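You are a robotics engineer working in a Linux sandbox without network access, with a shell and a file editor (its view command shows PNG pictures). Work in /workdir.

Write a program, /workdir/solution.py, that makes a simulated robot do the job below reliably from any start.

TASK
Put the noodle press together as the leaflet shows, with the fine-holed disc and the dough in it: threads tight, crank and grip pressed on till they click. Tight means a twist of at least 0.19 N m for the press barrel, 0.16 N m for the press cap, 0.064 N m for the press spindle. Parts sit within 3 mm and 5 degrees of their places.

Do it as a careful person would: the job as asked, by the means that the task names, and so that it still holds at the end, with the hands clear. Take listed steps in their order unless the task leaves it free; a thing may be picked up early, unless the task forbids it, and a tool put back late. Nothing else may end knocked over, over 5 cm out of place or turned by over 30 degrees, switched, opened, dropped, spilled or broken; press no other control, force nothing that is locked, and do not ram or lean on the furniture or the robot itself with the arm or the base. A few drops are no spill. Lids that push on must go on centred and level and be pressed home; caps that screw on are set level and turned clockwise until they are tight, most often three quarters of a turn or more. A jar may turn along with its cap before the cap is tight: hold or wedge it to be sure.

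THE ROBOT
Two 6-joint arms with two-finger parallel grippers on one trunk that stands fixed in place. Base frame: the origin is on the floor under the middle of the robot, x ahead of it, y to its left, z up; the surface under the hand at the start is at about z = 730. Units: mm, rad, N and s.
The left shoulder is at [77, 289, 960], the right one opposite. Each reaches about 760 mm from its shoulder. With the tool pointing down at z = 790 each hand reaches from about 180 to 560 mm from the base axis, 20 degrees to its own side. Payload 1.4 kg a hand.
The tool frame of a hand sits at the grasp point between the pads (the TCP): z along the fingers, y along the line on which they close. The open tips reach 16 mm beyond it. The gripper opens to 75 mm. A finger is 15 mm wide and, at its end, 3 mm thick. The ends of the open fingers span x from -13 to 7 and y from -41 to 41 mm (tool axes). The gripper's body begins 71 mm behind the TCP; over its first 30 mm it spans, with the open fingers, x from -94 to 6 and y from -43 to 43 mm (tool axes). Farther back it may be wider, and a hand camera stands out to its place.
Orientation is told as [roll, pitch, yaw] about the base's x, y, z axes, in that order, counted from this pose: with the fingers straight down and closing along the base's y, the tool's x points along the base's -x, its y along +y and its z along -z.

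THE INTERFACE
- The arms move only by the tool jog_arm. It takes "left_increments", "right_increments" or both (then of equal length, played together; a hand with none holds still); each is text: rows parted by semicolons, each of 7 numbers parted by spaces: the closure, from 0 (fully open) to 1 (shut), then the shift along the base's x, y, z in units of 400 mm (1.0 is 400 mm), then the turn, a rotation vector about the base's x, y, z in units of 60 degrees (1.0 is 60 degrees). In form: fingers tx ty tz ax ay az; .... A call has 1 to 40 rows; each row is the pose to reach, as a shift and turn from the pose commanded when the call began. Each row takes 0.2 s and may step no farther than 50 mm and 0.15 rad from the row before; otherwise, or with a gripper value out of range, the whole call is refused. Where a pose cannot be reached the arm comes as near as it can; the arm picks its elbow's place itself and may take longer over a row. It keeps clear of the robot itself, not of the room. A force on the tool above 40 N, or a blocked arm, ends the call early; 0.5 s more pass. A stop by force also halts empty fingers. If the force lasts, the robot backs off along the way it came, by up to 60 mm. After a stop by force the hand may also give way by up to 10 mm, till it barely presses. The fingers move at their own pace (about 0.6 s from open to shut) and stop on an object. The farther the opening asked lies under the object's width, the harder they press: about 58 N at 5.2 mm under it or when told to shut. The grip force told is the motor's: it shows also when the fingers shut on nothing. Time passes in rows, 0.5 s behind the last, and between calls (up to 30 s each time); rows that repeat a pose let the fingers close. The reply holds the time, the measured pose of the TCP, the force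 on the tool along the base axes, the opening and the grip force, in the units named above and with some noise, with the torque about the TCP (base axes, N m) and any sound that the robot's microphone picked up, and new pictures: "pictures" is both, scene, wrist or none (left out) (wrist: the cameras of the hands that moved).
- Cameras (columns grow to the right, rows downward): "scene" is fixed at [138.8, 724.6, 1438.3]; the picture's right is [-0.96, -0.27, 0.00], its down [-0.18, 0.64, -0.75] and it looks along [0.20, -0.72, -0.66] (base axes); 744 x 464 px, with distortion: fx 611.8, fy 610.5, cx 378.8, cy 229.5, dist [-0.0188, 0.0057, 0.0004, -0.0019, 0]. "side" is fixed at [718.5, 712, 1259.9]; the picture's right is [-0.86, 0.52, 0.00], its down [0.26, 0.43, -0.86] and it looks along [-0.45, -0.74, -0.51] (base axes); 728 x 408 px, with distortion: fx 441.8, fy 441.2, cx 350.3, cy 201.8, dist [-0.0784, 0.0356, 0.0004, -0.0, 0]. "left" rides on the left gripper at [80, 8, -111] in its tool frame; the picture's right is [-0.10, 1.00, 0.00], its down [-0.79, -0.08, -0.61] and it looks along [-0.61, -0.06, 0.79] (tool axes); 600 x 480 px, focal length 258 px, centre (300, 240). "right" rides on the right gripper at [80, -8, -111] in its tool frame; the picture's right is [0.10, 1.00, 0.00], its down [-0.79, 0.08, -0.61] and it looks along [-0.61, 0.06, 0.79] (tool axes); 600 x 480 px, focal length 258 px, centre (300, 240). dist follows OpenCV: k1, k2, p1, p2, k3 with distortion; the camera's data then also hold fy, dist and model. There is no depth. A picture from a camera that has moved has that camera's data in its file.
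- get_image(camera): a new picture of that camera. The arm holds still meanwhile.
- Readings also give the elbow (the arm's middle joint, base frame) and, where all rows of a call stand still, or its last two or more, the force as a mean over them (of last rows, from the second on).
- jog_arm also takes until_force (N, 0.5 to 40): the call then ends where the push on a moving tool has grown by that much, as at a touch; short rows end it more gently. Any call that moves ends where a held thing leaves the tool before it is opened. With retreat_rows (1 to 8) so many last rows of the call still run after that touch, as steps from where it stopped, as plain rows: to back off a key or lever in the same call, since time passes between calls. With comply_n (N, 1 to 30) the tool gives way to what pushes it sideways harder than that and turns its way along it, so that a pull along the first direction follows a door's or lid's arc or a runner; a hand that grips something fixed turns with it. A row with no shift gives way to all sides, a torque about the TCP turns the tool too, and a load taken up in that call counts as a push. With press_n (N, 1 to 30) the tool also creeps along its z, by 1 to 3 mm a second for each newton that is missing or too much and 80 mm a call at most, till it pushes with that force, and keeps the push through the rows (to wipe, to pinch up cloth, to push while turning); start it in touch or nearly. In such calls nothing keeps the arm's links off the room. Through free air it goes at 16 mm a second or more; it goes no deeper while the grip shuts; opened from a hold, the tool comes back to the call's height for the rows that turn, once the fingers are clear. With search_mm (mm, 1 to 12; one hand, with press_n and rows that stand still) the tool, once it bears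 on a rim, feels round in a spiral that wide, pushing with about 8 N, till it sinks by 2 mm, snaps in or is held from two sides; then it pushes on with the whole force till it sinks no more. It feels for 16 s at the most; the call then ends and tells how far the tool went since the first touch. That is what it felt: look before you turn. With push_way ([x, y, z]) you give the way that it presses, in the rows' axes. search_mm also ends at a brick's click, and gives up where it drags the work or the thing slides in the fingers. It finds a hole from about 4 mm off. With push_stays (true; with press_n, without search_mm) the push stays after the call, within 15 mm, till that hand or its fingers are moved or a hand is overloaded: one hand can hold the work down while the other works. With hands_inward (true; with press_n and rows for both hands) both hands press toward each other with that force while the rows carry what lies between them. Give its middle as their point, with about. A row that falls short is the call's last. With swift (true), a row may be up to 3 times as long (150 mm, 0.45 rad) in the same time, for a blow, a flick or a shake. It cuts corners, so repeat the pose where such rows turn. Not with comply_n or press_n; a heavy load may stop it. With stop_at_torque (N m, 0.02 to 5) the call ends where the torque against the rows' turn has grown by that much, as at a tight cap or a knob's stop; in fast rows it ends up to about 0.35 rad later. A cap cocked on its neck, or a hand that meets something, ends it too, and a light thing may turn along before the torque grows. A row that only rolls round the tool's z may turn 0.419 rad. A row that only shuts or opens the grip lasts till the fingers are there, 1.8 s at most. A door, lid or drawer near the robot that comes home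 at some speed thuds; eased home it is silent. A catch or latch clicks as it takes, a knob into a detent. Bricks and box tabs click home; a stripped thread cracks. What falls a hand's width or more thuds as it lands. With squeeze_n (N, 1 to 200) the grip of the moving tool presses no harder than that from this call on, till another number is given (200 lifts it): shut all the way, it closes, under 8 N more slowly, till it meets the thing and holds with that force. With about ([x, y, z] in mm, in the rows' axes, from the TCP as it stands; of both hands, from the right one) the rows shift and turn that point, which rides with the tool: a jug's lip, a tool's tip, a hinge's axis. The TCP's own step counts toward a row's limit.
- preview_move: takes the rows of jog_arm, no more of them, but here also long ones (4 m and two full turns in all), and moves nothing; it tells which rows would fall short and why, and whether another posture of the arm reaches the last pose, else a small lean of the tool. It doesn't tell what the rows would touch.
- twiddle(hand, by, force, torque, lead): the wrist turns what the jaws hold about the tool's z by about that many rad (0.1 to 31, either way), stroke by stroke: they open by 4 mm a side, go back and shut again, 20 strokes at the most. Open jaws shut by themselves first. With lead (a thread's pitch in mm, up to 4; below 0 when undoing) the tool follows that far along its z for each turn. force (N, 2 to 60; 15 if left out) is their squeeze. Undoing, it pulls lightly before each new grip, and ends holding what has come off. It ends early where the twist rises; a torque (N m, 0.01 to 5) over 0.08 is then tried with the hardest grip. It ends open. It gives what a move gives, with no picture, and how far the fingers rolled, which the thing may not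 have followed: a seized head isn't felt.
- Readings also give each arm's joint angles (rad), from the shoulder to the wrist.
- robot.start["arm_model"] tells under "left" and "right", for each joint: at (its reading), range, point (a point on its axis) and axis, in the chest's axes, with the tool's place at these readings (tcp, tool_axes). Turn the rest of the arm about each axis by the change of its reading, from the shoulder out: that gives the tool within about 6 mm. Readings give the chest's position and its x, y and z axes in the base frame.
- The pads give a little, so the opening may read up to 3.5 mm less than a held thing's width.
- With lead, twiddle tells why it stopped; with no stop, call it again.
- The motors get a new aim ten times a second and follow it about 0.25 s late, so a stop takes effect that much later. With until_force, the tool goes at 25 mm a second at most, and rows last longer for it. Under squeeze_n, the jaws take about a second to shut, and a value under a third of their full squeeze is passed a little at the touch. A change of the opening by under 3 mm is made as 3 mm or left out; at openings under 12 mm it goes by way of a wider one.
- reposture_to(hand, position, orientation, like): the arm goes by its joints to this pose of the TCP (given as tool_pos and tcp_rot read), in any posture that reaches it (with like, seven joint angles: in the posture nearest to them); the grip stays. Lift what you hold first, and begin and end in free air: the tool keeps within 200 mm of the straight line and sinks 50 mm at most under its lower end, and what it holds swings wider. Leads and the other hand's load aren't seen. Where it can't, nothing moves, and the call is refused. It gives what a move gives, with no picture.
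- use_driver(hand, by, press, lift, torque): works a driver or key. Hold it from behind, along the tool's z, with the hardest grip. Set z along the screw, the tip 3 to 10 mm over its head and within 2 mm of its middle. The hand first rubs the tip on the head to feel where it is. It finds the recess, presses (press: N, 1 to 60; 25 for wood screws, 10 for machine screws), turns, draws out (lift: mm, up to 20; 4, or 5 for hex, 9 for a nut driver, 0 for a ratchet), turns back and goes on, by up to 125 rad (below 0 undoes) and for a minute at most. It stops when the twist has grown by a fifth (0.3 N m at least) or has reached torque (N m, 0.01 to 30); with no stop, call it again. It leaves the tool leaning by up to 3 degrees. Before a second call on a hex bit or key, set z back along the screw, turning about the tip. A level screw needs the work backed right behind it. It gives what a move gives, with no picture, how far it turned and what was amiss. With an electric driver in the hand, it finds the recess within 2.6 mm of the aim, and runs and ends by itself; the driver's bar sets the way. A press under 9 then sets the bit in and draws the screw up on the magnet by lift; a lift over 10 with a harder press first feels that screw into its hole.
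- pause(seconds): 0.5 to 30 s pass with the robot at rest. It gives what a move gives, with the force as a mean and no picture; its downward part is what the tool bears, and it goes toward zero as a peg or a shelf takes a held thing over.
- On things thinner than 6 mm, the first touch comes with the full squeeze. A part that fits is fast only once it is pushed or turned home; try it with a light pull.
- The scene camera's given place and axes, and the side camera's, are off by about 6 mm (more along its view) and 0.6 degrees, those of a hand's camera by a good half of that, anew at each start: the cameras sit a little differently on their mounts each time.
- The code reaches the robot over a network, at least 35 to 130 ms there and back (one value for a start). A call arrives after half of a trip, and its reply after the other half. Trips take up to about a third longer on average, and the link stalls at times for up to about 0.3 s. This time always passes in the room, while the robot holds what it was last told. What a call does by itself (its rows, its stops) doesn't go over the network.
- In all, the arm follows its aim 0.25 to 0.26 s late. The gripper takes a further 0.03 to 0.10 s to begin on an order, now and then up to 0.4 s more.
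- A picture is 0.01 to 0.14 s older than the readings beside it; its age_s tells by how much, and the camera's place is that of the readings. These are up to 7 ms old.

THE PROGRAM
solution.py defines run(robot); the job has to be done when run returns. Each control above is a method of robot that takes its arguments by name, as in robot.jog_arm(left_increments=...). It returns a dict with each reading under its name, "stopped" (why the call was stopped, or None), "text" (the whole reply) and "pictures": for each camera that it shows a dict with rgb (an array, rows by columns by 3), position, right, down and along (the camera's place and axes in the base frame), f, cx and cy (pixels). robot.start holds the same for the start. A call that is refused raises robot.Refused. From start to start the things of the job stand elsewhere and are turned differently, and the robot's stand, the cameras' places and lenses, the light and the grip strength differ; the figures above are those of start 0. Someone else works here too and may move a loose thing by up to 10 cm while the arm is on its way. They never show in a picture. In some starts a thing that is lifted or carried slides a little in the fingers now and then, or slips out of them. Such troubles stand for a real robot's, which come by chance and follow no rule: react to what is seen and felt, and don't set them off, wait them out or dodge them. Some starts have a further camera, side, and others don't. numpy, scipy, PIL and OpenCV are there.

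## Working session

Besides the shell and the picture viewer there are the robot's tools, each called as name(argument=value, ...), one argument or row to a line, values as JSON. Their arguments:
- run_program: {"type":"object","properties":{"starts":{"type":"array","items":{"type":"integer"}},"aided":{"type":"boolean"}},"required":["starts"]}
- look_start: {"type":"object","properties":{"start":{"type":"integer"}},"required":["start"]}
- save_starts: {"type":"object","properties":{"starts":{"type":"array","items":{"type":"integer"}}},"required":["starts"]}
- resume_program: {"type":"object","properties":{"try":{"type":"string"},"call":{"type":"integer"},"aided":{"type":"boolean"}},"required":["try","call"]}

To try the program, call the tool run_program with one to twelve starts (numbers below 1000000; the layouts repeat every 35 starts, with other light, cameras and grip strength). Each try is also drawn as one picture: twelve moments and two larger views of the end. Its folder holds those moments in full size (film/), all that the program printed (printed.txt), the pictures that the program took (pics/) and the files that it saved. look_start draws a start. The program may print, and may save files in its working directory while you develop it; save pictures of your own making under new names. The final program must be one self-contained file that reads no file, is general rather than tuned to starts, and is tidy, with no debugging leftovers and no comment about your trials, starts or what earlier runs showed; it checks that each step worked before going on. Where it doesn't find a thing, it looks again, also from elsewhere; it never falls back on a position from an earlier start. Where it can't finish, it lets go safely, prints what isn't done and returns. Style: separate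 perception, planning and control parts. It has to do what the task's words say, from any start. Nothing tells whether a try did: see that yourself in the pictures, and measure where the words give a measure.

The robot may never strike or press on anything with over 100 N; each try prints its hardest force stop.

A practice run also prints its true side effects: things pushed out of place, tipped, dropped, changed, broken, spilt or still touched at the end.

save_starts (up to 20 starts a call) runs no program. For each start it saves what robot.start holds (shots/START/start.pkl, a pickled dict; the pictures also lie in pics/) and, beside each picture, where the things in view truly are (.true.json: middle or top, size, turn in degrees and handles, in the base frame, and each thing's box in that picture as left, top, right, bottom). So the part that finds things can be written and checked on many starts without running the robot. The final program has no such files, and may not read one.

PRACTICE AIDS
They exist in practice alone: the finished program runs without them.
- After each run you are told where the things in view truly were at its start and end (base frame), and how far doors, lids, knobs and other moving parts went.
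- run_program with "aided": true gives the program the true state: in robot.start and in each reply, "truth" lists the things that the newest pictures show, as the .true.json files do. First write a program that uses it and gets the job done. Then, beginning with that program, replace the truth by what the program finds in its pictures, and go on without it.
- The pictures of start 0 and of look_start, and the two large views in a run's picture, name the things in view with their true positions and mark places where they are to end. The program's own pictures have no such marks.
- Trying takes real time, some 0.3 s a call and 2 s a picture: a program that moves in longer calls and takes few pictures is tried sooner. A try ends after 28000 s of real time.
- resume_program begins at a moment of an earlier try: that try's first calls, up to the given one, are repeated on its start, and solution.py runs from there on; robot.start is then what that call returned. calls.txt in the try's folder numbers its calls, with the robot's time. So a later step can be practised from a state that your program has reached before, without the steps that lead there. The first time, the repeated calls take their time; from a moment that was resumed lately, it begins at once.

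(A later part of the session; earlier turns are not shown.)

```bash
cd /workdir && cat src/42_grasps.py src/44_views.py src/46_steps.py
```

```text
# =============================================================================
# Planning: grasps and transfers
# =============================================================================

@dataclass
class Hold:
    """A way to hold a part: across width at a height on its axis, depth beyond the TCP, leaning by tilt."""

    width: float
    height: float
    depth: float
    tilt: float
    merit: float = 0.0
    frame: np.ndarray = field(default_factory=lambda: np.eye(4))

    @property
    def jaws(self):
        """The opening to come with."""
        return min(FULL_OPENING, self.width + 16)

    def grasps(self, spins):
        """The tool's poses in the part's frame, from these sides."""
        axes = hand_axes(spins, self.tilt)
        return self.frame @ pose(self.height * Z - self.depth * axes[..., 2], axes)


def holds(width, height, depth, tilts, best=0.0, merit=0.0, frame=np.eye(4)):
    """Holds at several tilts (degrees); the nearer to the best tilt, the better."""
    return [Hold(width, height, depth, np.radians(tilt), merit - abs(tilt - best) / 12, frame) for tilt in tilts]


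def low_holds(width, foot, tilts, best=0.0, merit=0.0):
    """Holds with the fingertips' lowest corner at the height foot."""
    out = holds(width, foot, 10, tilts, best, merit)
    for hold in out:
        hold.height += 6 * np.cos(hold.tilt) + max(7 * np.sin(hold.tilt), -10 * np.sin(hold.tilt))
    return out


@dataclass
class Part:
    """How a part is handled: its holds, the squeeze, and the sides from which it can be taken."""

    holds: list
    squeeze: float
    spins: np.ndarray = field(default_factory=lambda: np.radians(np.arange(0, 360, 15)))
    round: bool = True
    rolls: bool = False
    give: float = 0.0
    rise: float = 30.0

    @cached_property
    def grasps(self):
        return np.array([hold.grasps(self.spins) for hold in self.holds])


HANDLE_FRAME = pose([0, 0, 9.5]) @ ALONG_X
STEEP = (-100, -85, -70, -55, -45, -35, -20, 0, 20, 35, 45, 55, 70, 85, 100, 115, 130)
GENTLE = (-30, -15, 0, 10, 20, 30, 40, 48)
PARTS = {
    "ring": Part(low_holds(61, 3, GENTLE, 10), 200, round=False),
    "disc": Part(holds(49, 1.1, 11, (-10, 0, 10, 20, 30, 37), 0), 18),
    "barrel": Part(holds(51, 78, 0, STEEP, 30) + holds(50, 95, 3, STEEP[:-3], 20, -1), 200, rolls=True),
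    "dough": Part(holds(41, 70, 6, STEEP[2:-3], 10) + holds(41, 45, 2, STEEP + (145,), 40, -15), 4.5, rolls=True, give=6),
    "piston": Part(low_holds(16, 13.5, GENTLE) + low_holds(42.6, 2, GENTLE, merit=-15), 30),
    "cap": Part(low_holds(57.5, 2.5, GENTLE) + low_holds(23.6, 17, GENTLE, merit=-3), 200),
    "spindle": Part(holds(21.2, 103, 3, GENTLE + (60,)), 200, rise=50),
    "crank": Part(low_holds(19, -0.5, (-40, -30, -20, -10, 0, 10, 20, 30, 40), 10), 200, np.array([0, np.pi]), round=False),
    "grip": Part(holds(21, 19, 10, STEEP, 30), 200, rolls=True),
}
HANDLE = Part(holds(19, 110, 11.5, (-58, -52, -46), -30, 0, HANDLE_FRAME), 200, np.array([np.pi]), round=False)


@dataclass
class Stand:
    """A pose of a part, with each side's scores (holds, spins) for handling it there."""

    pose: np.ndarray
    scores: dict
    merit: float = 0.0

    @property
    def best(self):
        return max(scores.max() for scores in self.scores.values())


@dataclass
class Transfer:
    """One hand takes a part at grasp (the tool in the part's frame) and lets it go with the tool at release."""

    side: str
    hold: Hold
    grasp: np.ndarray
    goal: np.ndarray
    release: np.ndarray


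def withdrawn(tools, distance):
    return tools @ pose([0, 0, -distance])


def strain(q):
    """How unsteady the arm is for being stretched out."""
    return 8 * ramp(q[..., 2], 1.0, 0.7) + 60 * ramp(q[..., 2], 0.7, 0.4)


def upright(spot, yaw=0.0):
    return pose(spot, turn(yaw * Z))


def lying(shape, spot, yaw):
    """A round part on its side with its middle over a spot and its top end toward the heading yaw."""
    axes = np.array([Z, np.cross(level(yaw), Z), level(yaw)]).T
    return pose(spot + shape.corners[:, 0].max() * Z - axes @ shape.middle, axes)


class GraspPlanner:
    """Chooses hands, holds and spots to set things down by trying them all against the room."""

    STAND_OFF = 45.0
    TRANSFER_COST = 45.0

    def __init__(self, room):
        self.room = room
        self.parked = {side: Posture(room.chains[side].ik(pose([240, -400, 985] * MIRROR[side], hand_axes(-0.5 * MIRROR[side][1], 0.1))))
                       for side in SIDES}

    def rate(self, side, name, part, thing, rise=30.0, close=(), others=None, usable=None, sweep=0.0):
        """Scores (holds, spins) for handling a part, placed as thing, that comes or goes rise mm upright.

        With sweep it is also turned clockwise there by that angle. The score is -inf where there is
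        no room, and for holds that are not usable.
        """
        room, chain, where = self.room, self.room.chains[side], thing.pose
        scores = np.full((len(part.holds), len(part.spins)), -np.inf)
        tools = where @ part.grasps
        able = (tools[..., 2, 2] < 0.2) & (chain.room(chain.ik(tools)) > room.JOINT_ROOM + 0.04)
        for row, hold, poses, spins in zip(scores, part.holds, tools, able):
            if not spins.any() or (usable and not usable(hold)):
                continue
            poses = poses[spins]
            way = [poses, shifted(poses, rise * Z), withdrawn(poses, 20), withdrawn(poses, self.STAND_OFF)]
            way += [turned(poses, -share * sweep * Z, where[:3, 3]) for share in (0.33, 0.67, 1.0) if sweep]
            q = chain.ik(np.stack(way))
            joint_room = chain.room(q).min(0)
            own = room.from_thing(thing, *room.spheres(side, Posture(q[0], hold.width + 3))[:2])
            clear = room.clearance(side, Posture(q.reshape(-1, 6), hold.jaws), close, (name,), others or self.parked[other_side(side)])
            clear = clear.reshape(len(way), -1) - np.array([0, 3, 2, 6, 0, 0, 0])[:len(way), None]
            score = (hold.merit + 0.6 * np.minimum(clear, 20).mean(0) + 15 * np.minimum(joint_room, 0.35)
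                     - 1.5 * np.abs(q[0, :, 4] - np.pi / 2) - 0.5 * np.abs(q[0, :, 5]) - strain(q).max(0)
                     - 40 * ~room.overlooks(side, way[3], where[:3, 3]))
            good = (clear.min(0) >= room.TIGHT) & (own > -0.5) & (joint_room > room.JOINT_ROOM + 0.04)
            row[spins] = np.where(good & (np.ptp(q[:4], axis=0).max(-1) < 0.9), score, -np.inf)
        return scores

    def stand(self, name, where, merit=0.0, sides=SIDES, **conditions):
        part, thing = PARTS[name], Thing(SHAPES[name], where)
        return Stand(where, {side: self.rate(side, name, part, thing, **conditions) if side in sides
                             else np.full(part.grasps.shape[:2], -np.inf) for side in SIDES}, merit)

    def present_stand(self, name, close=()):
        return self.stand(name, self.room.things[name].pose, rise=PARTS[name].rise, close=close)

    def spots(self, stride):
        """Points on a grid over the board, where a hand may reach them."""
        x, y = (np.arange(-half + 38, half - 37, stride) for half in BOARD_HALF)
        spots = place(self.room.calibration.board_pose, np.array([(a, b, 0) for a in x for b in y]))
        return spots[(spots[:, 0] > 230) & (spots[:, 0] < 500) & (np.abs(spots[:, 1]) < 380)]

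    def relays(self, name, flat):
        """Stands on free spots of the board: upright ones, or flat ones."""
        shape, part = SHAPES[name], PARTS[name]
        yaws = np.radians(np.arange(0, 360, 45)) if flat or not part.round else [0.0]
        poses = [lying(shape, spot, yaw) if flat else upright(spot, yaw) for spot in self.spots(35) for yaw in yaws]
        footing = np.array([self.room.footing(Thing(shape, where), (name,)) for where in poses])
        merits = np.minimum(footing, 55) / 5 - 11 - 8 * flat
        chosen = []
        for k in np.argsort(-merits + self.room.random.uniform(0, 3, len(poses))):
            if footing[k] > 25 and len(chosen) < 90 and all(np.hypot(*np.multiply(gap(poses[k], poses[j]), (1, 90))) > 65 for j in chosen):
                chosen.append(k)
        return [self.stand(name, poses[k], merits[k]) for k in chosen]

    def transfers(self, name, ends, close=()):
        """The best series of transfers that brings a part to one of the end stands; empty if there is none."""
        part = PARTS[name]
        stands = [self.present_stand(name, close)] + ends
        worth, way = self._best_way(part, stands, len(ends))
        for flat in (False, True)[:1 + part.rolls]:
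            if worth > (-60 if flat else -25):
                break
            stands += self.relays(name, flat)
            worth, way = self._best_way(part, stands, len(ends))
        return [self._transfer(part, stands[a], stands[b]) for a, b in zip(way, way[1:])]

    @staticmethod
    def links(part, stands):
        """The worth of the best single transfer from each stand to each other one."""
        scores = np.array([np.concatenate([s.scores[side].max(1) if part.round else s.scores[side].ravel() for side in SIDES]) for s in stands])
        return (scores[:, None] + scores).max(-1) + np.array([s.merit for s in stands])

    def _best_way(self, part, stands, end_count):
        """The worth of the best way from the first stand to an end stand (they follow it), and its stands."""
        links = self.links(part, stands) - self.TRANSFER_COST
        links[1:1 + end_count] = -np.inf
        worth, ways = links[0], [[0, k] for k in range(len(stands))]
        for _ in range(2):
            longer = worth[:, None] + links
            ways = [ways[j] + [k] if longer[j, k] > worth[k] else ways[k] for k, j in enumerate(longer.argmax(0))]
            worth = np.maximum(worth, longer.max(0))
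        end = 1 + worth[1:1 + end_count].argmax()
        return worth[end], ways[end] if np.isfinite(worth[end]) else []

    @staticmethod
    def _transfer(part, start, end):
        taken, given = (np.array([stand.scores[side] for side in SIDES]) for stand in (start, end))
        total = taken + (given.max(-1, keepdims=True) if part.round else given)
        side, hold, first = np.unravel_index(total.argmax(), total.shape)
        second = given[side, hold].argmax() if part.round else first
        return Transfer(SIDES[side], part.holds[hold], part.grasps[hold, first], end.pose, end.pose @ part.grasps[hold, second])
# =============================================================================
# Planning: where to look from
# =============================================================================

# Tool positions, and yaw (from the line to the arm's base) and pitch in degrees, that show the whole
# workplace from several sides. They are told for the right hand; the left one mirrors them.
SURVEY = ((230, -210, 970, -30, 10), (470, -110, 970, -30, 25), (450, -170, 940, -90, 10), (400, -330, 920, -70, 25),
          (420, -50, 940, 60, 20), (430, -250, 980, 80, 15), (430, -430, 935, 80, 25), (425, -440, 935, 95, -10),
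          (380, -460, 930, 95, 25), (240, -430, 950, 80, -10))
CLEAR_RAY = unit([-0.29, 0.0, 1.0])


def survey_poses(chain, side):
    views = np.array(SURVEY, float)
    positions = views[:, :3] * MIRROR[side]
    yaws = heading(positions - chain.base) + MIRROR[side][1] * np.radians(views[:, 3])
    return pose(positions, hand_axes(yaws, np.radians(views[:, 4])))


def viewpoint(room, point, others, dip=1.1, across=None):
    """The side and tool pose from which an open hand sees a point from near; None if there is none.

    others gives, for each side that may look, the posture of the other arm. The view should go down by the
    angle dip and, seen from above, run square to the direction across.
    """
    yaws, pitches, ranges = (a.ravel() for a in np.meshgrid(
        np.radians(np.arange(0, 360, 12)), np.radians(np.arange(-20, 81, 10)), [180, 210, 240, 270, 310, 360, 430]))
    axes = hand_axes(yaws, pitches)
    rays = axes @ CLEAR_RAY
    merit = -ranges / 25 - 7 * np.abs(np.arcsin(-rays[:, 2]) - dip)
    if across is not None:
        merit += 12 * np.abs(np.sin(heading(rays) - heading(across)))
    best, most = None, -np.inf
    for side, other in others.items():
        tools = pose(point - ranges[:, None] * rays - axes @ room.calibration.mount(side)[:3, 3], axes)
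        q = room.chains[side].ik(tools)
        good = (room.clearance(side, Posture(q), others=other) >= room.WIDE) & room.overlooks(side, tools, point)
        centres, radii = (a[2 * len(FINGER_SPHERES):] for a in room.spheres(other_side(side), other)[:2])
        nearest = point - np.clip(rays @ (point - centres).T, 0, ranges[:, None])[..., None] * rays[:, None]
        hidden = ramp((np.linalg.norm(nearest - centres, axis=-1) - radii).min(1), 25, 0)
        score = merit + 10 * np.minimum(room.chains[side].room(q), 0.3) - 0.5 * np.abs(q[:, 5]) - strain(q) - 20 * hidden
        score = np.where(good, score, -np.inf)
        if score.max() > most:
            best, most = (side, tools[score.argmax()]), score.max()
    return best
# =============================================================================
# Planning: the steps of the work, and the place for it
# =============================================================================

TURNER, HOLDER = "right", "left"
PIN = np.array([53.0, 0.0, 0.0])


@dataclass
class Thread:
    """How a part is screwed on: the hold for it, the twist asked (N m), and a squeeze that slips at about twice that."""

    hold: Hold
    twist: float
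    squeeze: float
    pitch: float = 3.0


@dataclass
class Step:
    """How a part joins the press. The heights are those of its underside over the ring's.

    It first meets the press at mouth, the hand brings it down to entry, and it is home at seat.
    """

    name: str
    mouth: float
    entry: float
    seat: float
    thread: Thread = None
    clicks: bool = False
    usable: object = None


STEPS = (
    Step("disc", 21.5, 24.5, 4.8),
    Step("barrel", 19.0, 15.0, 7.3, Thread(Hold(50, 95, 3, 0), 0.19, 18), usable=lambda hold: abs(hold.tilt) < 0.7),
    Step("dough", 117.3, 62.0, 6.5, usable=lambda hold: hold.height > 60),
    Step("piston", 117.3, 104.0, 88.3, usable=lambda hold: hold.width < 20),
    Step("cap", 117.3, 114.0, 106.0, Thread(Hold(57.5, 8.5, 10, 0), 0.16, 14), usable=lambda hold: hold.width > 50),
    Step("spindle", 136.0, 132.0, 112.3, Thread(Hold(21.2, 103, 3, 0), 0.064, 16)),
    Step("crank", 231.3, 226.0, 221.3, clicks=True),
    Step("grip", 249.3, 238.0, 227.3, clicks=True, usable=lambda hold: abs(hold.tilt) < 1.0),
)
FIRST_TURN = 1.2
LOOSE = ("barrel", "dough", "piston", "cap", "grip")
# The space that the press and the hand on its handle take up, in the ring's frame.
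WORK_SPACE = Shape(Lathe([(0, -15), (62, -15), (62, 260), (0, 260)]), Block([0, -36, -15], [185, 36, 45]),
                   Block([60, -42, 22], [300, 42, 45]), Block([40, -75, 45], [300, 75, 200]))
ROOMY_WORK_SPACE = Shape(Lathe([(0, -15), (85, -15), (85, 100), (0, 100)]), Block([0, -55, -15], [290, 55, 100]))


def press_shape(places):
    """The ring with the parts that are on it, whose poses are given in its frame."""
    shape = SHAPES["ring"]
    for name, where in places.items():
        if name != "dough":
            shape = shape.joined(SHAPES[name], where)
    return shape


def places_for(step, places):
    """Where the step's part may be home, in the ring's frame; the leaflet's way first."""
    if step.name == "crank":
        yaws = heading(places["spindle"][:3, 0]) + np.pi / 2 * np.arange(4)
        return [upright(step.seat * Z, yaw) for yaw in yaws[np.argsort(np.cos(yaws))]]
    return [upright(step.seat * Z + (places["crank"][:3, :3] @ PIN if step.name == "grip" else 0))]


def at_height(where, height):
    return shifted(where, (height - where[2, 3]) * Z)


class SitePlanner:
    """Finds where the press is best put together, and how the hands can work on it there."""

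    CLEARING = 25.0

    def __init__(self, room, grasps):
        self.room, self.grasps = room, grasps

    def end_stands(self, step, ring, places):
        """Stands from which the step's part can be let down into the press."""
        lowest = max(step.entry, step.mouth - 8)
        return [self.grasps.stand(step.name, ring @ at_height(where, lowest), -60.0 * rank,
                                  (TURNER,) if step.thread or step.clicks else SIDES, rise=step.mouth + 14 - lowest, close=("ring",),
                                  usable=step.usable, sweep=FIRST_TURN * bool(step.thread))
                for rank, where in enumerate(places_for(step, places))]

    def spot_for_disc(self, site):
        """The pose of the ring at which a hand best brings the disc to it: where it is, the site, or elsewhere."""
        things, ring = self.room.things, self.room.things["ring"]
        options = [(0, ring.pose), (0, site)]
        options += [(stand.merit - 30, stand.pose) for stand in self.grasps.relays("ring", False)[:30] if stand.best > -20]
        start, worths = self.grasps.present_stand("disc"), []
        for merit, where in options:
            things["ring"] = Thing(ring.shape, where)
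            worths.append(merit + self.grasps.links(PARTS["disc"], [start] + self.end_stands(STEPS[0], where, {}))[0, 1])
        things["ring"] = ring
        return options[np.argmax(worths)][1]

    def handle_hold(self, others=None):
        """The best hold on the ring's handle, and its score."""
        scores = self.grasps.rate(HOLDER, "ring", HANDLE, self.room.things["ring"], 5, others=others)[:, 0]
        return HANDLE.holds[scores.argmax()], scores.max()

    def stroke(self, hold, centre, others):
        """The first and last yaw of the widest clockwise turn that the turning hand can make round a part."""
        chain = self.room.chains[TURNER]
        yaws = heading(centre - chain.base) + np.arange(2.0, -2.0, -0.1)
        q = chain.ik(pose(centre) @ hold.grasps(yaws))
        free = self.room.clearance(TURNER, Posture(q, hold.jaws), skip=("ring",), others=others) >= 2 * self.room.TIGHT
        runs, count = ndimage.label(free & (chain.room(q) > 0.13))
        widest = yaws[runs == 1 + np.bincount(runs, minlength=2)[1:].argmax()] if count else yaws[:1]
        return widest[0], widest[-1]

    def site(self, steps):
        """The best pose of the ring for these steps, and the loose parts that have to make room for it."""
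        room, things = self.room, self.room.things
        bases = {side: room.chains[side].base for side in SIDES}
        corners = {name: place(thing.pose, thing.shape.corners) for name, thing in things.items() if name != "ring"}
        options, present = [], things["ring"].pose
        for site in [present] + [upright(spot, yaw) for spot in self.grasps.spots(15) for yaw in np.radians(np.arange(50, 126, 12))]:
            reach, span = (np.linalg.norm(site[:2, 3] - bases[side][:2]) for side in (TURNER, HOLDER))
            if 215 < reach < 365 and span < 690:
                inside = [name for name, points in corners.items() if WORK_SPACE.distance(place(inverse(site), points)).min() < 0]
                merit = (20 * (site is present) - max(reach - 290, 250 - reach, 0) / 4 - max(span - 560, 0) / 8
                         - 8 * abs(heading(site[:3, 0]) - 1.3))
                options.append((merit - self.CLEARING * len(inside), site, [name for name in inside if name in LOOSE]))
        chosen = []
        for option in sorted(options, key=lambda option: -option[0]):
            if len(chosen) < 16 and all(np.hypot(*np.multiply(gap(option[1], other[1]), (1, 70))) > 35 for other in chosen):
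                chosen.append(option)
        try:
            worths = []
            for merit, site, in_the_way in chosen:
                room.things = {name: thing for name, thing in things.items() if name not in in_the_way}
                worths.append(merit + self._worth(site, steps, in_the_way))
        finally:
            room.things = things
        return chosen[np.argmax(worths)][1:]

    def _worth(self, site, steps, in_the_way):
        """How well, with the ring at a site, the hands can hold it, turn the threads and take up the parts.

        Loose parts that the press would hem in are added to in_the_way.
        """
        room, places = self.room, {}
        worth = -200.0 * (room.footing(Thing(SHAPES["ring"], site), ("ring",)) < 14)
        for step in STEPS:
            if step in steps and step.name in room.things:
                room.things.pop("ring", None)
                freely = self.grasps.present_stand(step.name).best
                room.things["ring"] = Thing(press_shape(places), site)
                loss = max(freely, -60) - max(self.grasps.present_stand(step.name).best, -60)
                if loss > self.CLEARING and step.name in LOOSE:
                    in_the_way.append(step.name)
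                worth -= min(loss, self.CLEARING) if step.name in LOOSE else 2 * loss
                del room.things[step.name]
            if step in steps and step.thread:
                room.things["ring"] = Thing(press_shape(places), site)
                hold, score = self.handle_hold()
                others = Posture(room.chains[HOLDER].ik(site @ hold.grasps(HANDLE.spins)[0]), hold.jaws)
                first, last = self.stroke(step.thread.hold, site[:3, 3] + step.mouth * Z, others)
                worth += max(score, -100) / 2 + 4 * (first - last) - 60 * (first - last < 1.0)
            places[step.name] = places_for(step, places)[0]
        return worth
```

```bash
cd /workdir && cat src/50_hand.py src/60_mover.py src/62_scout.py
```

```text
# =============================================================================
# Control: moving one hand
# =============================================================================

class Hand:
    """An arm with its gripper and camera, moved in terms of where the tool truly is.

    Friction makes each joint rest a dead band behind its command; lead is how far the command is ahead
    of the joint, and play the way that the joint moved last.
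    """

    DEAD_BAND = np.array([5, 15.5, 9.5, 12, 7.5, 8.5]) * 1e-3
    STIFFNESS = np.array([75, 75, 75, 20, 20, 20.0])
    IDLE, RUN_UP = 7e-4, 0.018
    ROW_SHIFT, ROW_TURN, MOST_ROWS = 45.0, 0.14, 40

    def __init__(self, robot, side, calibration):
        self.robot, self.side, self.calibration = robot, side, calibration
        self.chain = calibration.chains[side]
        self.lead, self.play = np.zeros(6), np.zeros(6)
        self.closure, self.hold, self.cargo = 0.0, None, None
        self.read(robot.start)

    def read(self, reply):
        self.reply = reply
        self.q = np.array(reply[self.side + "_joint angles"])[Chain.MOVING]
        finer = self.chain.ik(read_pose(reply, self.side))
        if np.all(np.abs(finer - self.q) < 0.01):
            self.q = (self.q + finer) / 2
        self.opening = reply[self.side + "_grip_width"]
        self.force = np.array(reply[self.side + "_ft_force"])
        self.torque = np.array(reply[self.side + "_wrist_torque"])

    @property
    def joints(self):
        return self.q + self.calibration.bend(self.side, self.q, self.play)

    @property
    def pose(self):
        return self.chain.fk(self.joints)

    @property
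    def posture(self):
        return Posture(self.joints, self.opening, self.cargo)

    def shot(self):
        picture = self.robot.get_image(camera=self.side)["pictures"][self.side]
        shot = Shot(self.side, picture, self.q, self.play, self.opening)
        shot.mask_hand(self.calibration.mount(self.side))
        self.calibration.locate(shot)
        return shot

    def jog(self, commands, closure=None, **options):
        """Sends commanded poses (as the motors read them), one a row."""
        self.closure = self.closure if closure is None else closure
        start = self.chain.fk(self.q + self.lead)
        rows = np.c_[np.full(len(commands), self.closure), (commands[:, :3, 3] - start[:3, 3]) / 400,
                     turn_vector(commands[:, :3, :3] @ start[:3, :3].T) / np.radians(60)]
        text = ";".join(" ".join("%.6f" % value for value in row) for row in rows)
        reply = self.robot.jog_arm(**{self.side + "_increments": text, "pictures": "none", **options})
        self.read(reply)
        return reply

    def stay(self, rows, closure=None, **options):
        """Rows that stand still, for the fingers or for pressing."""
        return self.jog(np.tile(self.chain.fk(self.q + self.lead), (rows, 1, 1)), closure, **options)

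    def follow(self, path, closure=None, rest=0, touch=False, **options):
        """Goes through true joint angles, one a row. Returns the last reply; early, if it was stopped.

        With touch, what the joints fall short by counts as pressing on something and not as sag.
        """
        path = list(path)
        limits = np.array([self.ROW_SHIFT, self.ROW_TURN]) * (3 if options.get("swift") else 1)
        while True:
            true, q, lead, play, run = self.joints, self.q, self.lead, self.play, np.zeros(6)
            commands = [self.chain.fk(q + lead)]
            while path and len(commands) < self.MOST_ROWS - 6 - rest:
                target = path.pop(0)
                moving = np.abs(target - true) > self.IDLE
                way = np.where(moving, np.sign(target - true), play)
                run = np.where(way == play, run, 0) + moving * np.abs(target - true)
                true, play = np.where(moving, target, true), way
                q = np.where(moving, true - self.calibration.bend(self.side, true, play), q)
                lead = np.where(moving, play * self.DEAD_BAND, lead)
                command = self.chain.fk(q + lead)
                count = int(max(np.divide(gap(commands[-1], command), limits))) + 1
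                commands += list(blend(commands[-1], command, np.arange(1, count + 1) / count))
            extra = {} if not path else {"pictures": "none"}
            reply = self.jog(np.array(commands[1:] + commands[-1:] * (0 if path else rest)), closure, **{**options, **extra})
            self.play, self.lead = play, lead + q - self.q
            if not touch:
                self.lead = np.where(run > 0.008, lead, np.clip(self.lead, -1.4 * self.DEAD_BAND, 1.4 * self.DEAD_BAND))
            if reply["stopped"] or "out of reach" in reply["text"]:
                self.lead = np.zeros(6)
                return reply
            if not path:
                return reply

    def line(self, target, speed=30.0, start=None):
        """Joint angles on the straight way to a pose, speed mm apart at most."""
        start = self.pose if start is None else start
        distance, angle = gap(start, target)
        count = int(max(distance, 300 * angle) / speed) + 1
        return self.chain.ik(blend(start, target, np.arange(1, count + 1) / count))

    def move(self, target, speed=30.0, **options):
        return self.follow(self.line(target, speed), **options)

    def settle(self, target, point=np.zeros(3), within=0.6, tries=3):
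        """Brings a point of the tool's frame exactly to where the target pose has it, from above.

        Small steps stick and slip, so every joint takes a short run-up each time.
        """
        goal = self.chain.ik(target)
        travel = goal - self.chain.ik(shifted(target, 9 * Z))
        way = np.where(travel < 0, -1.0, 1.0)
        run = way * np.maximum(np.abs(travel), self.RUN_UP)
        for attempt in range(tries):
            self.follow([(self.joints + goal - run) / 2] * (gap(self.pose, target)[0] > 15) + [goal - run] * 2
                        + [goal - run * share for share in (2 / 3, 1 / 3, 0)])
            miss = (place(self.pose, point[None]) - place(target, point[None]))[0]
            if np.hypot(miss[0], miss[1]) < within * (1 + 0.1 * attempt) and abs(miss[2]) < 3 * within:
                break
        return miss

    def set_jaws(self, opening, squeeze=200.0, rows=2):
        return self.stay(rows, 1 - opening / FULL_OPENING, squeeze_n=squeeze)

    def swing(self, centre, angle, sink=0.0, stride=0.2, **options):
        """Turns the tool by an angle about the upright line through centre, and lowers it meanwhile."""
        start = self.pose
        shares = np.linspace(0, 1, int(abs(angle) / stride) + 2)
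        tools = np.array([shifted(turned(start, share * angle * Z, centre), -share * sink * Z) for share in shares])
        return self.follow(self.chain.ik(tools), swift=True, **options)

    def push(self, anchor, force, point):
        """Lets the arm, whose motors would rest at anchor, bear on what it touches with a force at a point."""
        torques = self.chain.torques(self.joints, force, point)
        command = anchor + torques / self.STIFFNESS + np.clip(torques / 0.3, -1, 1) * self.DEAD_BAND
        start = self.q + self.lead
        count = int(np.abs(command - start).max() / 0.03) + 2
        reply = self.jog(self.chain.fk(np.vstack([np.linspace(start, command, count + 1)[1:], command])))
        self.lead = np.zeros(6) if reply["stopped"] else command - self.q
        return reply

    def relax(self):
        """Commands the joints to where they are, so that the arm bears on nothing."""
        return self.push(self.q, np.zeros(3), np.zeros(3))
# =============================================================================
# Control: moving through the room, taking parts up and setting them down
# =============================================================================

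class Trouble(Exception):
    """Something did not go as planned."""


@dataclass
class Cargo(Thing):
    """A part in a hand (its pose is in the tool's frame), and the grasp and place by which it was taken."""

    name: str
    grasp: np.ndarray
    origin: np.ndarray


class Mover:
    """Moves the hands through the room, and parts with them."""

    def __init__(self, robot, calibration, room, planner):
        self.room, self.planner = room, planner
        self.hands = {side: Hand(robot, side, calibration) for side in SIDES}

    @staticmethod
    def check(hand):
        """Raises Trouble if the hand's last move did not come to its end."""
        stopped = hand.reply["stopped"] or ("out of reach" if "out of reach" in hand.reply["text"] else None)
        if stopped and "left the tool" in stopped:
            hand.cargo = None
        if stopped:
            raise Trouble("the %s hand was stopped (%s)" % (hand.side, stopped))

    def move(self, hand, tool, speed, **options):
        """Takes the hand straight to a pose nearby."""
        path = hand.line(tool, speed)
        if hand.chain.room(path).min() < 0:
            raise Trouble("the %s hand cannot go straight on" % hand.side)
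        hand.follow(path, **options)
        self.check(hand)

    def travel(self, hand, tool, opening=None):
        """Takes the hand to a pose on a free way; an empty hand takes the opening meanwhile."""
        self.room.postures = {side: each.posture for side, each in self.hands.items()}
        if opening is not None:
            self.room.postures[hand.side].opening = max(opening, hand.opening)
        path = self.room.route(hand.side, hand.chain.ik(tool))
        if path is None:
            raise Trouble("there is no free way for the %s hand" % hand.side)
        hand.follow(path, None if opening is None else 1 - opening / FULL_OPENING)
        self.check(hand)

    def park(self, *sides):
        for side in sides:
            hand = self.hands[side]
            tool = hand.chain.fk(self.planner.parked[side].q)
            if gap(hand.pose, tool)[0] > 20:
                self.travel(hand, tool)

    def grip(self, hand, name, part, hold, grasp):
        """Closes the hand on a part, after a last look at it. Returns the pose that it was seen at."""
        thing = self.room.things[name]
        expected = thing.pose
        self.travel(hand, withdrawn(expected @ grasp, self.planner.STAND_OFF), hold.jaws)
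        belief = refit(thing, [hand.shot()])
        if belief.match < 0.5 or np.linalg.norm(Thing(thing.shape, belief.pose).middle - thing.middle) > 16:
            raise Trouble("the %s is not where it was" % name)
        thing.pose = belief.pose
        tool = (unspun(thing.pose, expected) if part.round else thing.pose) @ grasp
        self.move(hand, withdrawn(tool, 22), 15)
        hand.hold = hold
        self.move(hand, tool, 6)
        hand.set_jaws(0, part.squeeze, 6)
        if not -4.4 - part.give < hand.opening - hold.width < 2:
            raise Trouble("the jaws closed to %.0f mm on the %s" % (hand.opening, name))
        return thing.pose

    def pick(self, name, transfer):
        hand, part, things = self.hands[transfer.side], PARTS[name], self.room.things
        seen = self.grip(hand, name, part, transfer.hold, transfer.grasp)
        held, shape = inverse(hand.pose) @ seen, SHAPES[name]
        held[1, 3] -= (held @ transfer.grasp)[1, 3]
        if part.give:
            shape = shape.squashed(held[1, :3], (hand.opening + 0.5) / transfer.hold.width)
        hand.cargo = Cargo(shape, held, name, transfer.grasp, seen)
        rest = getattr(things.pop(name), "rest", None)
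        if rest and rest.support:
            things[name + "'s " + rest.support] = Thing(SHAPES[rest.support], seen @ pose(-rest.height * Z))
        self.move(hand, shifted(hand.pose, part.rise * Z), 8)
        self.look_in_hand(hand)
        return hand

    @staticmethod
    def look_in_hand(hand):
        belief = held_belief(hand.pose, hand.cargo, 3.0)
        fit_shapes([belief], [hand.shot()], (8, 4, 2))
        hand.cargo.pose = inverse(hand.pose) @ belief.pose

    def let_go(self, hand, opening=None):
        """Opens the hand and draws it away, as far as it can go straight back."""
        hand.set_jaws(opening or hand.hold.jaws)
        hand.hold = hand.cargo = None
        path = hand.line(withdrawn(hand.pose, self.planner.STAND_OFF), 8)
        path = path[np.cumprod(hand.chain.room(path) > 0.04) > 0]
        if len(path):
            hand.follow(path)
            self.check(hand)

    def set_down(self, hand, goal, release):
        """Sets the hand's cargo down at goal; release is the tool's pose there if nothing has slid."""
        cargo = hand.cargo
        tool = release @ inverse(cargo.pose @ cargo.grasp)
        self.travel(hand, shifted(tool, PARTS[cargo.name].rise * Z))
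        self.move(hand, shifted(tool, -3 * Z), 5, touch=True)
        self.room.things[cargo.name] = Thing(SHAPES[cargo.name], goal)
        self.let_go(hand)

    def fetch(self, name, ends):
        """Takes a part up so that it can go to one of the end stands, if need be after setting it down anew."""
        for _ in range(5):
            transfers = self.planner.transfers(name, ends) or self.planner.transfers(name, ends, tuple(self.room.things))
            if not transfers:
                raise Trouble("no hand can bring the %s to its place" % name)
            self.park(other_side(transfers[0].side))
            hand = self.pick(name, transfers[0])
            if len(transfers) == 1:
                return hand, transfers[0]
            self.set_down(hand, transfers[0].goal, transfers[0].release)
        raise Trouble("the %s does not come to lie well" % name)

    def shift(self, name, ends):
        """Moves a part to one of the end stands."""
        hand, transfer = self.fetch(name, ends)
        self.set_down(hand, transfer.goal, transfer.release)

    def free_hands(self):
        """Puts back what the hands carry, lets go of what they grip, and parks them."""
        for hand in self.hands.values():
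            hand.relax()
            if hand.cargo:
                try:
                    self.move(hand, shifted(hand.pose, 25 * Z), 8)
                    self.set_down(hand, hand.cargo.origin, hand.cargo.origin @ hand.cargo.grasp)
                except Trouble as trouble:
                    print("While putting a part back:", trouble)
            if hand.hold:
                self.let_go(hand)
        try:
            self.park(*SIDES)
        except Trouble:
            self.park(*SIDES[::-1])
# =============================================================================
# Control: looking round
# =============================================================================

class Scout:
    """Takes the hand cameras to where they show things, and keeps the room's list of things true."""

    def __init__(self, mover, calibration):
        self.mover, self.calibration, self.room = mover, calibration, mover.room

    def first_survey(self):
        """Takes pictures all over the workplace and calibrates the arms by them."""
        def glide(hand, q):
            hand.follow(self.room.steps(hand.side, [hand.joints, q], 36))
            self.mover.check(hand)

        calibration, hands, parked = self.calibration, self.mover.hands, self.mover.planner.parked
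        glide(hands["left"], parked["left"].q)
        for side in SIDES[::-1]:
            for tool in survey_poses(hands[side].chain, side):
                glide(hands[side], hands[side].chain.ik(tool))
                calibration.add(hands[side].shot())
            glide(hands[side], parked[side].q)
            calibration.measure_fingers(side)
        calibration.guess_board()
        agreeing = calibration.solve((60, 40, 25, 15, 8, 5, 3, 2, 2))
        if min(agreeing.values()) < 100:
            raise Trouble("the board is not to be seen")
        return calibration.shots

    def survey(self):
        """Takes pictures all over the workplace, each time from somewhat other places."""
        shots, room = [], self.room
        for side in SIDES:
            hand = self.mover.hands[side]
            for tool in survey_poses(hand.chain, side):
                tools = nudged(tool, room.random.normal(0, [20, 20, 15, 0.06, 0.06, 0.12], (20, 6)))
                q = hand.chain.ik(tools)
                good = (room.clearance(side, Posture(q), others=self.mover.hands[other_side(side)].posture) > 2 * room.WIDE) & (strain(q) < 9)
                if good.any():
                    self.mover.travel(hand, tools[good.argmax()], FULL_OPENING)
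                    shots.append(hand.shot())
            self.mover.park(side)
        return shots

    def take_stock(self, shots, names):
        """Finds the named parts in shots and enters them in the room. Returns the names not found."""
        things = self.room.things
        spares = ["spare disc %d" % k for k in range(3) if "disc" in names]
        wanted = ["press" if name == "ring" and "barrel" not in names else name for name in names] + ["disc"] * len(spares[1:])
        sightings = find_parts(self.calibration.board_pose, shots, wanted, [things[name] for name in things if name not in names + spares])
        discs = [sighting for sighting in sightings if sighting.name == "disc"]
        holes = [max(hole_count(disc.pose, shot) for shot in nearest_shots(disc, shots, 2)) for disc in discs]
        found = dict(zip(spares, discs))
        if max(holes, default=0) >= 18:
            found["disc"] = found.pop(spares[np.argmax(holes)])
        for name in spares:
            things.pop(name, None)
        for sighting in sightings:
            if sighting.name == "barrel" and knurl_lead(sighting.pose, nearest_shots(sighting, shots, 4)) < 0:
                sighting.pose = end_for_end(sighting)
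            if sighting.name == "dough" and sighting.pose[2, 2] < -0.1:
                sighting.pose = end_for_end(sighting)
            if sighting.name in ("ring", "press"):
                found["ring"] = Thing(things.get("ring", sighting).shape, sighting.pose)
            elif sighting.name != "disc":
                found[sighting.name] = sighting
        things.update(found)
        return [name for name in names if name not in found]

    def look_at(self, point, sides=SIDES, dip=1.1, across=None):
        """A near picture of a point by one of these hands; the other one stays where it is."""
        hands = self.mover.hands
        view = viewpoint(self.room, point, {side: hands[other_side(side)].posture for side in sides}, dip, across)
        if view is None:
            raise Trouble("no hand can look at %s" % np.rint(point))
        self.mover.travel(hands[view[0]], view[1], FULL_OPENING)
        return hands[view[0]].shot()
```

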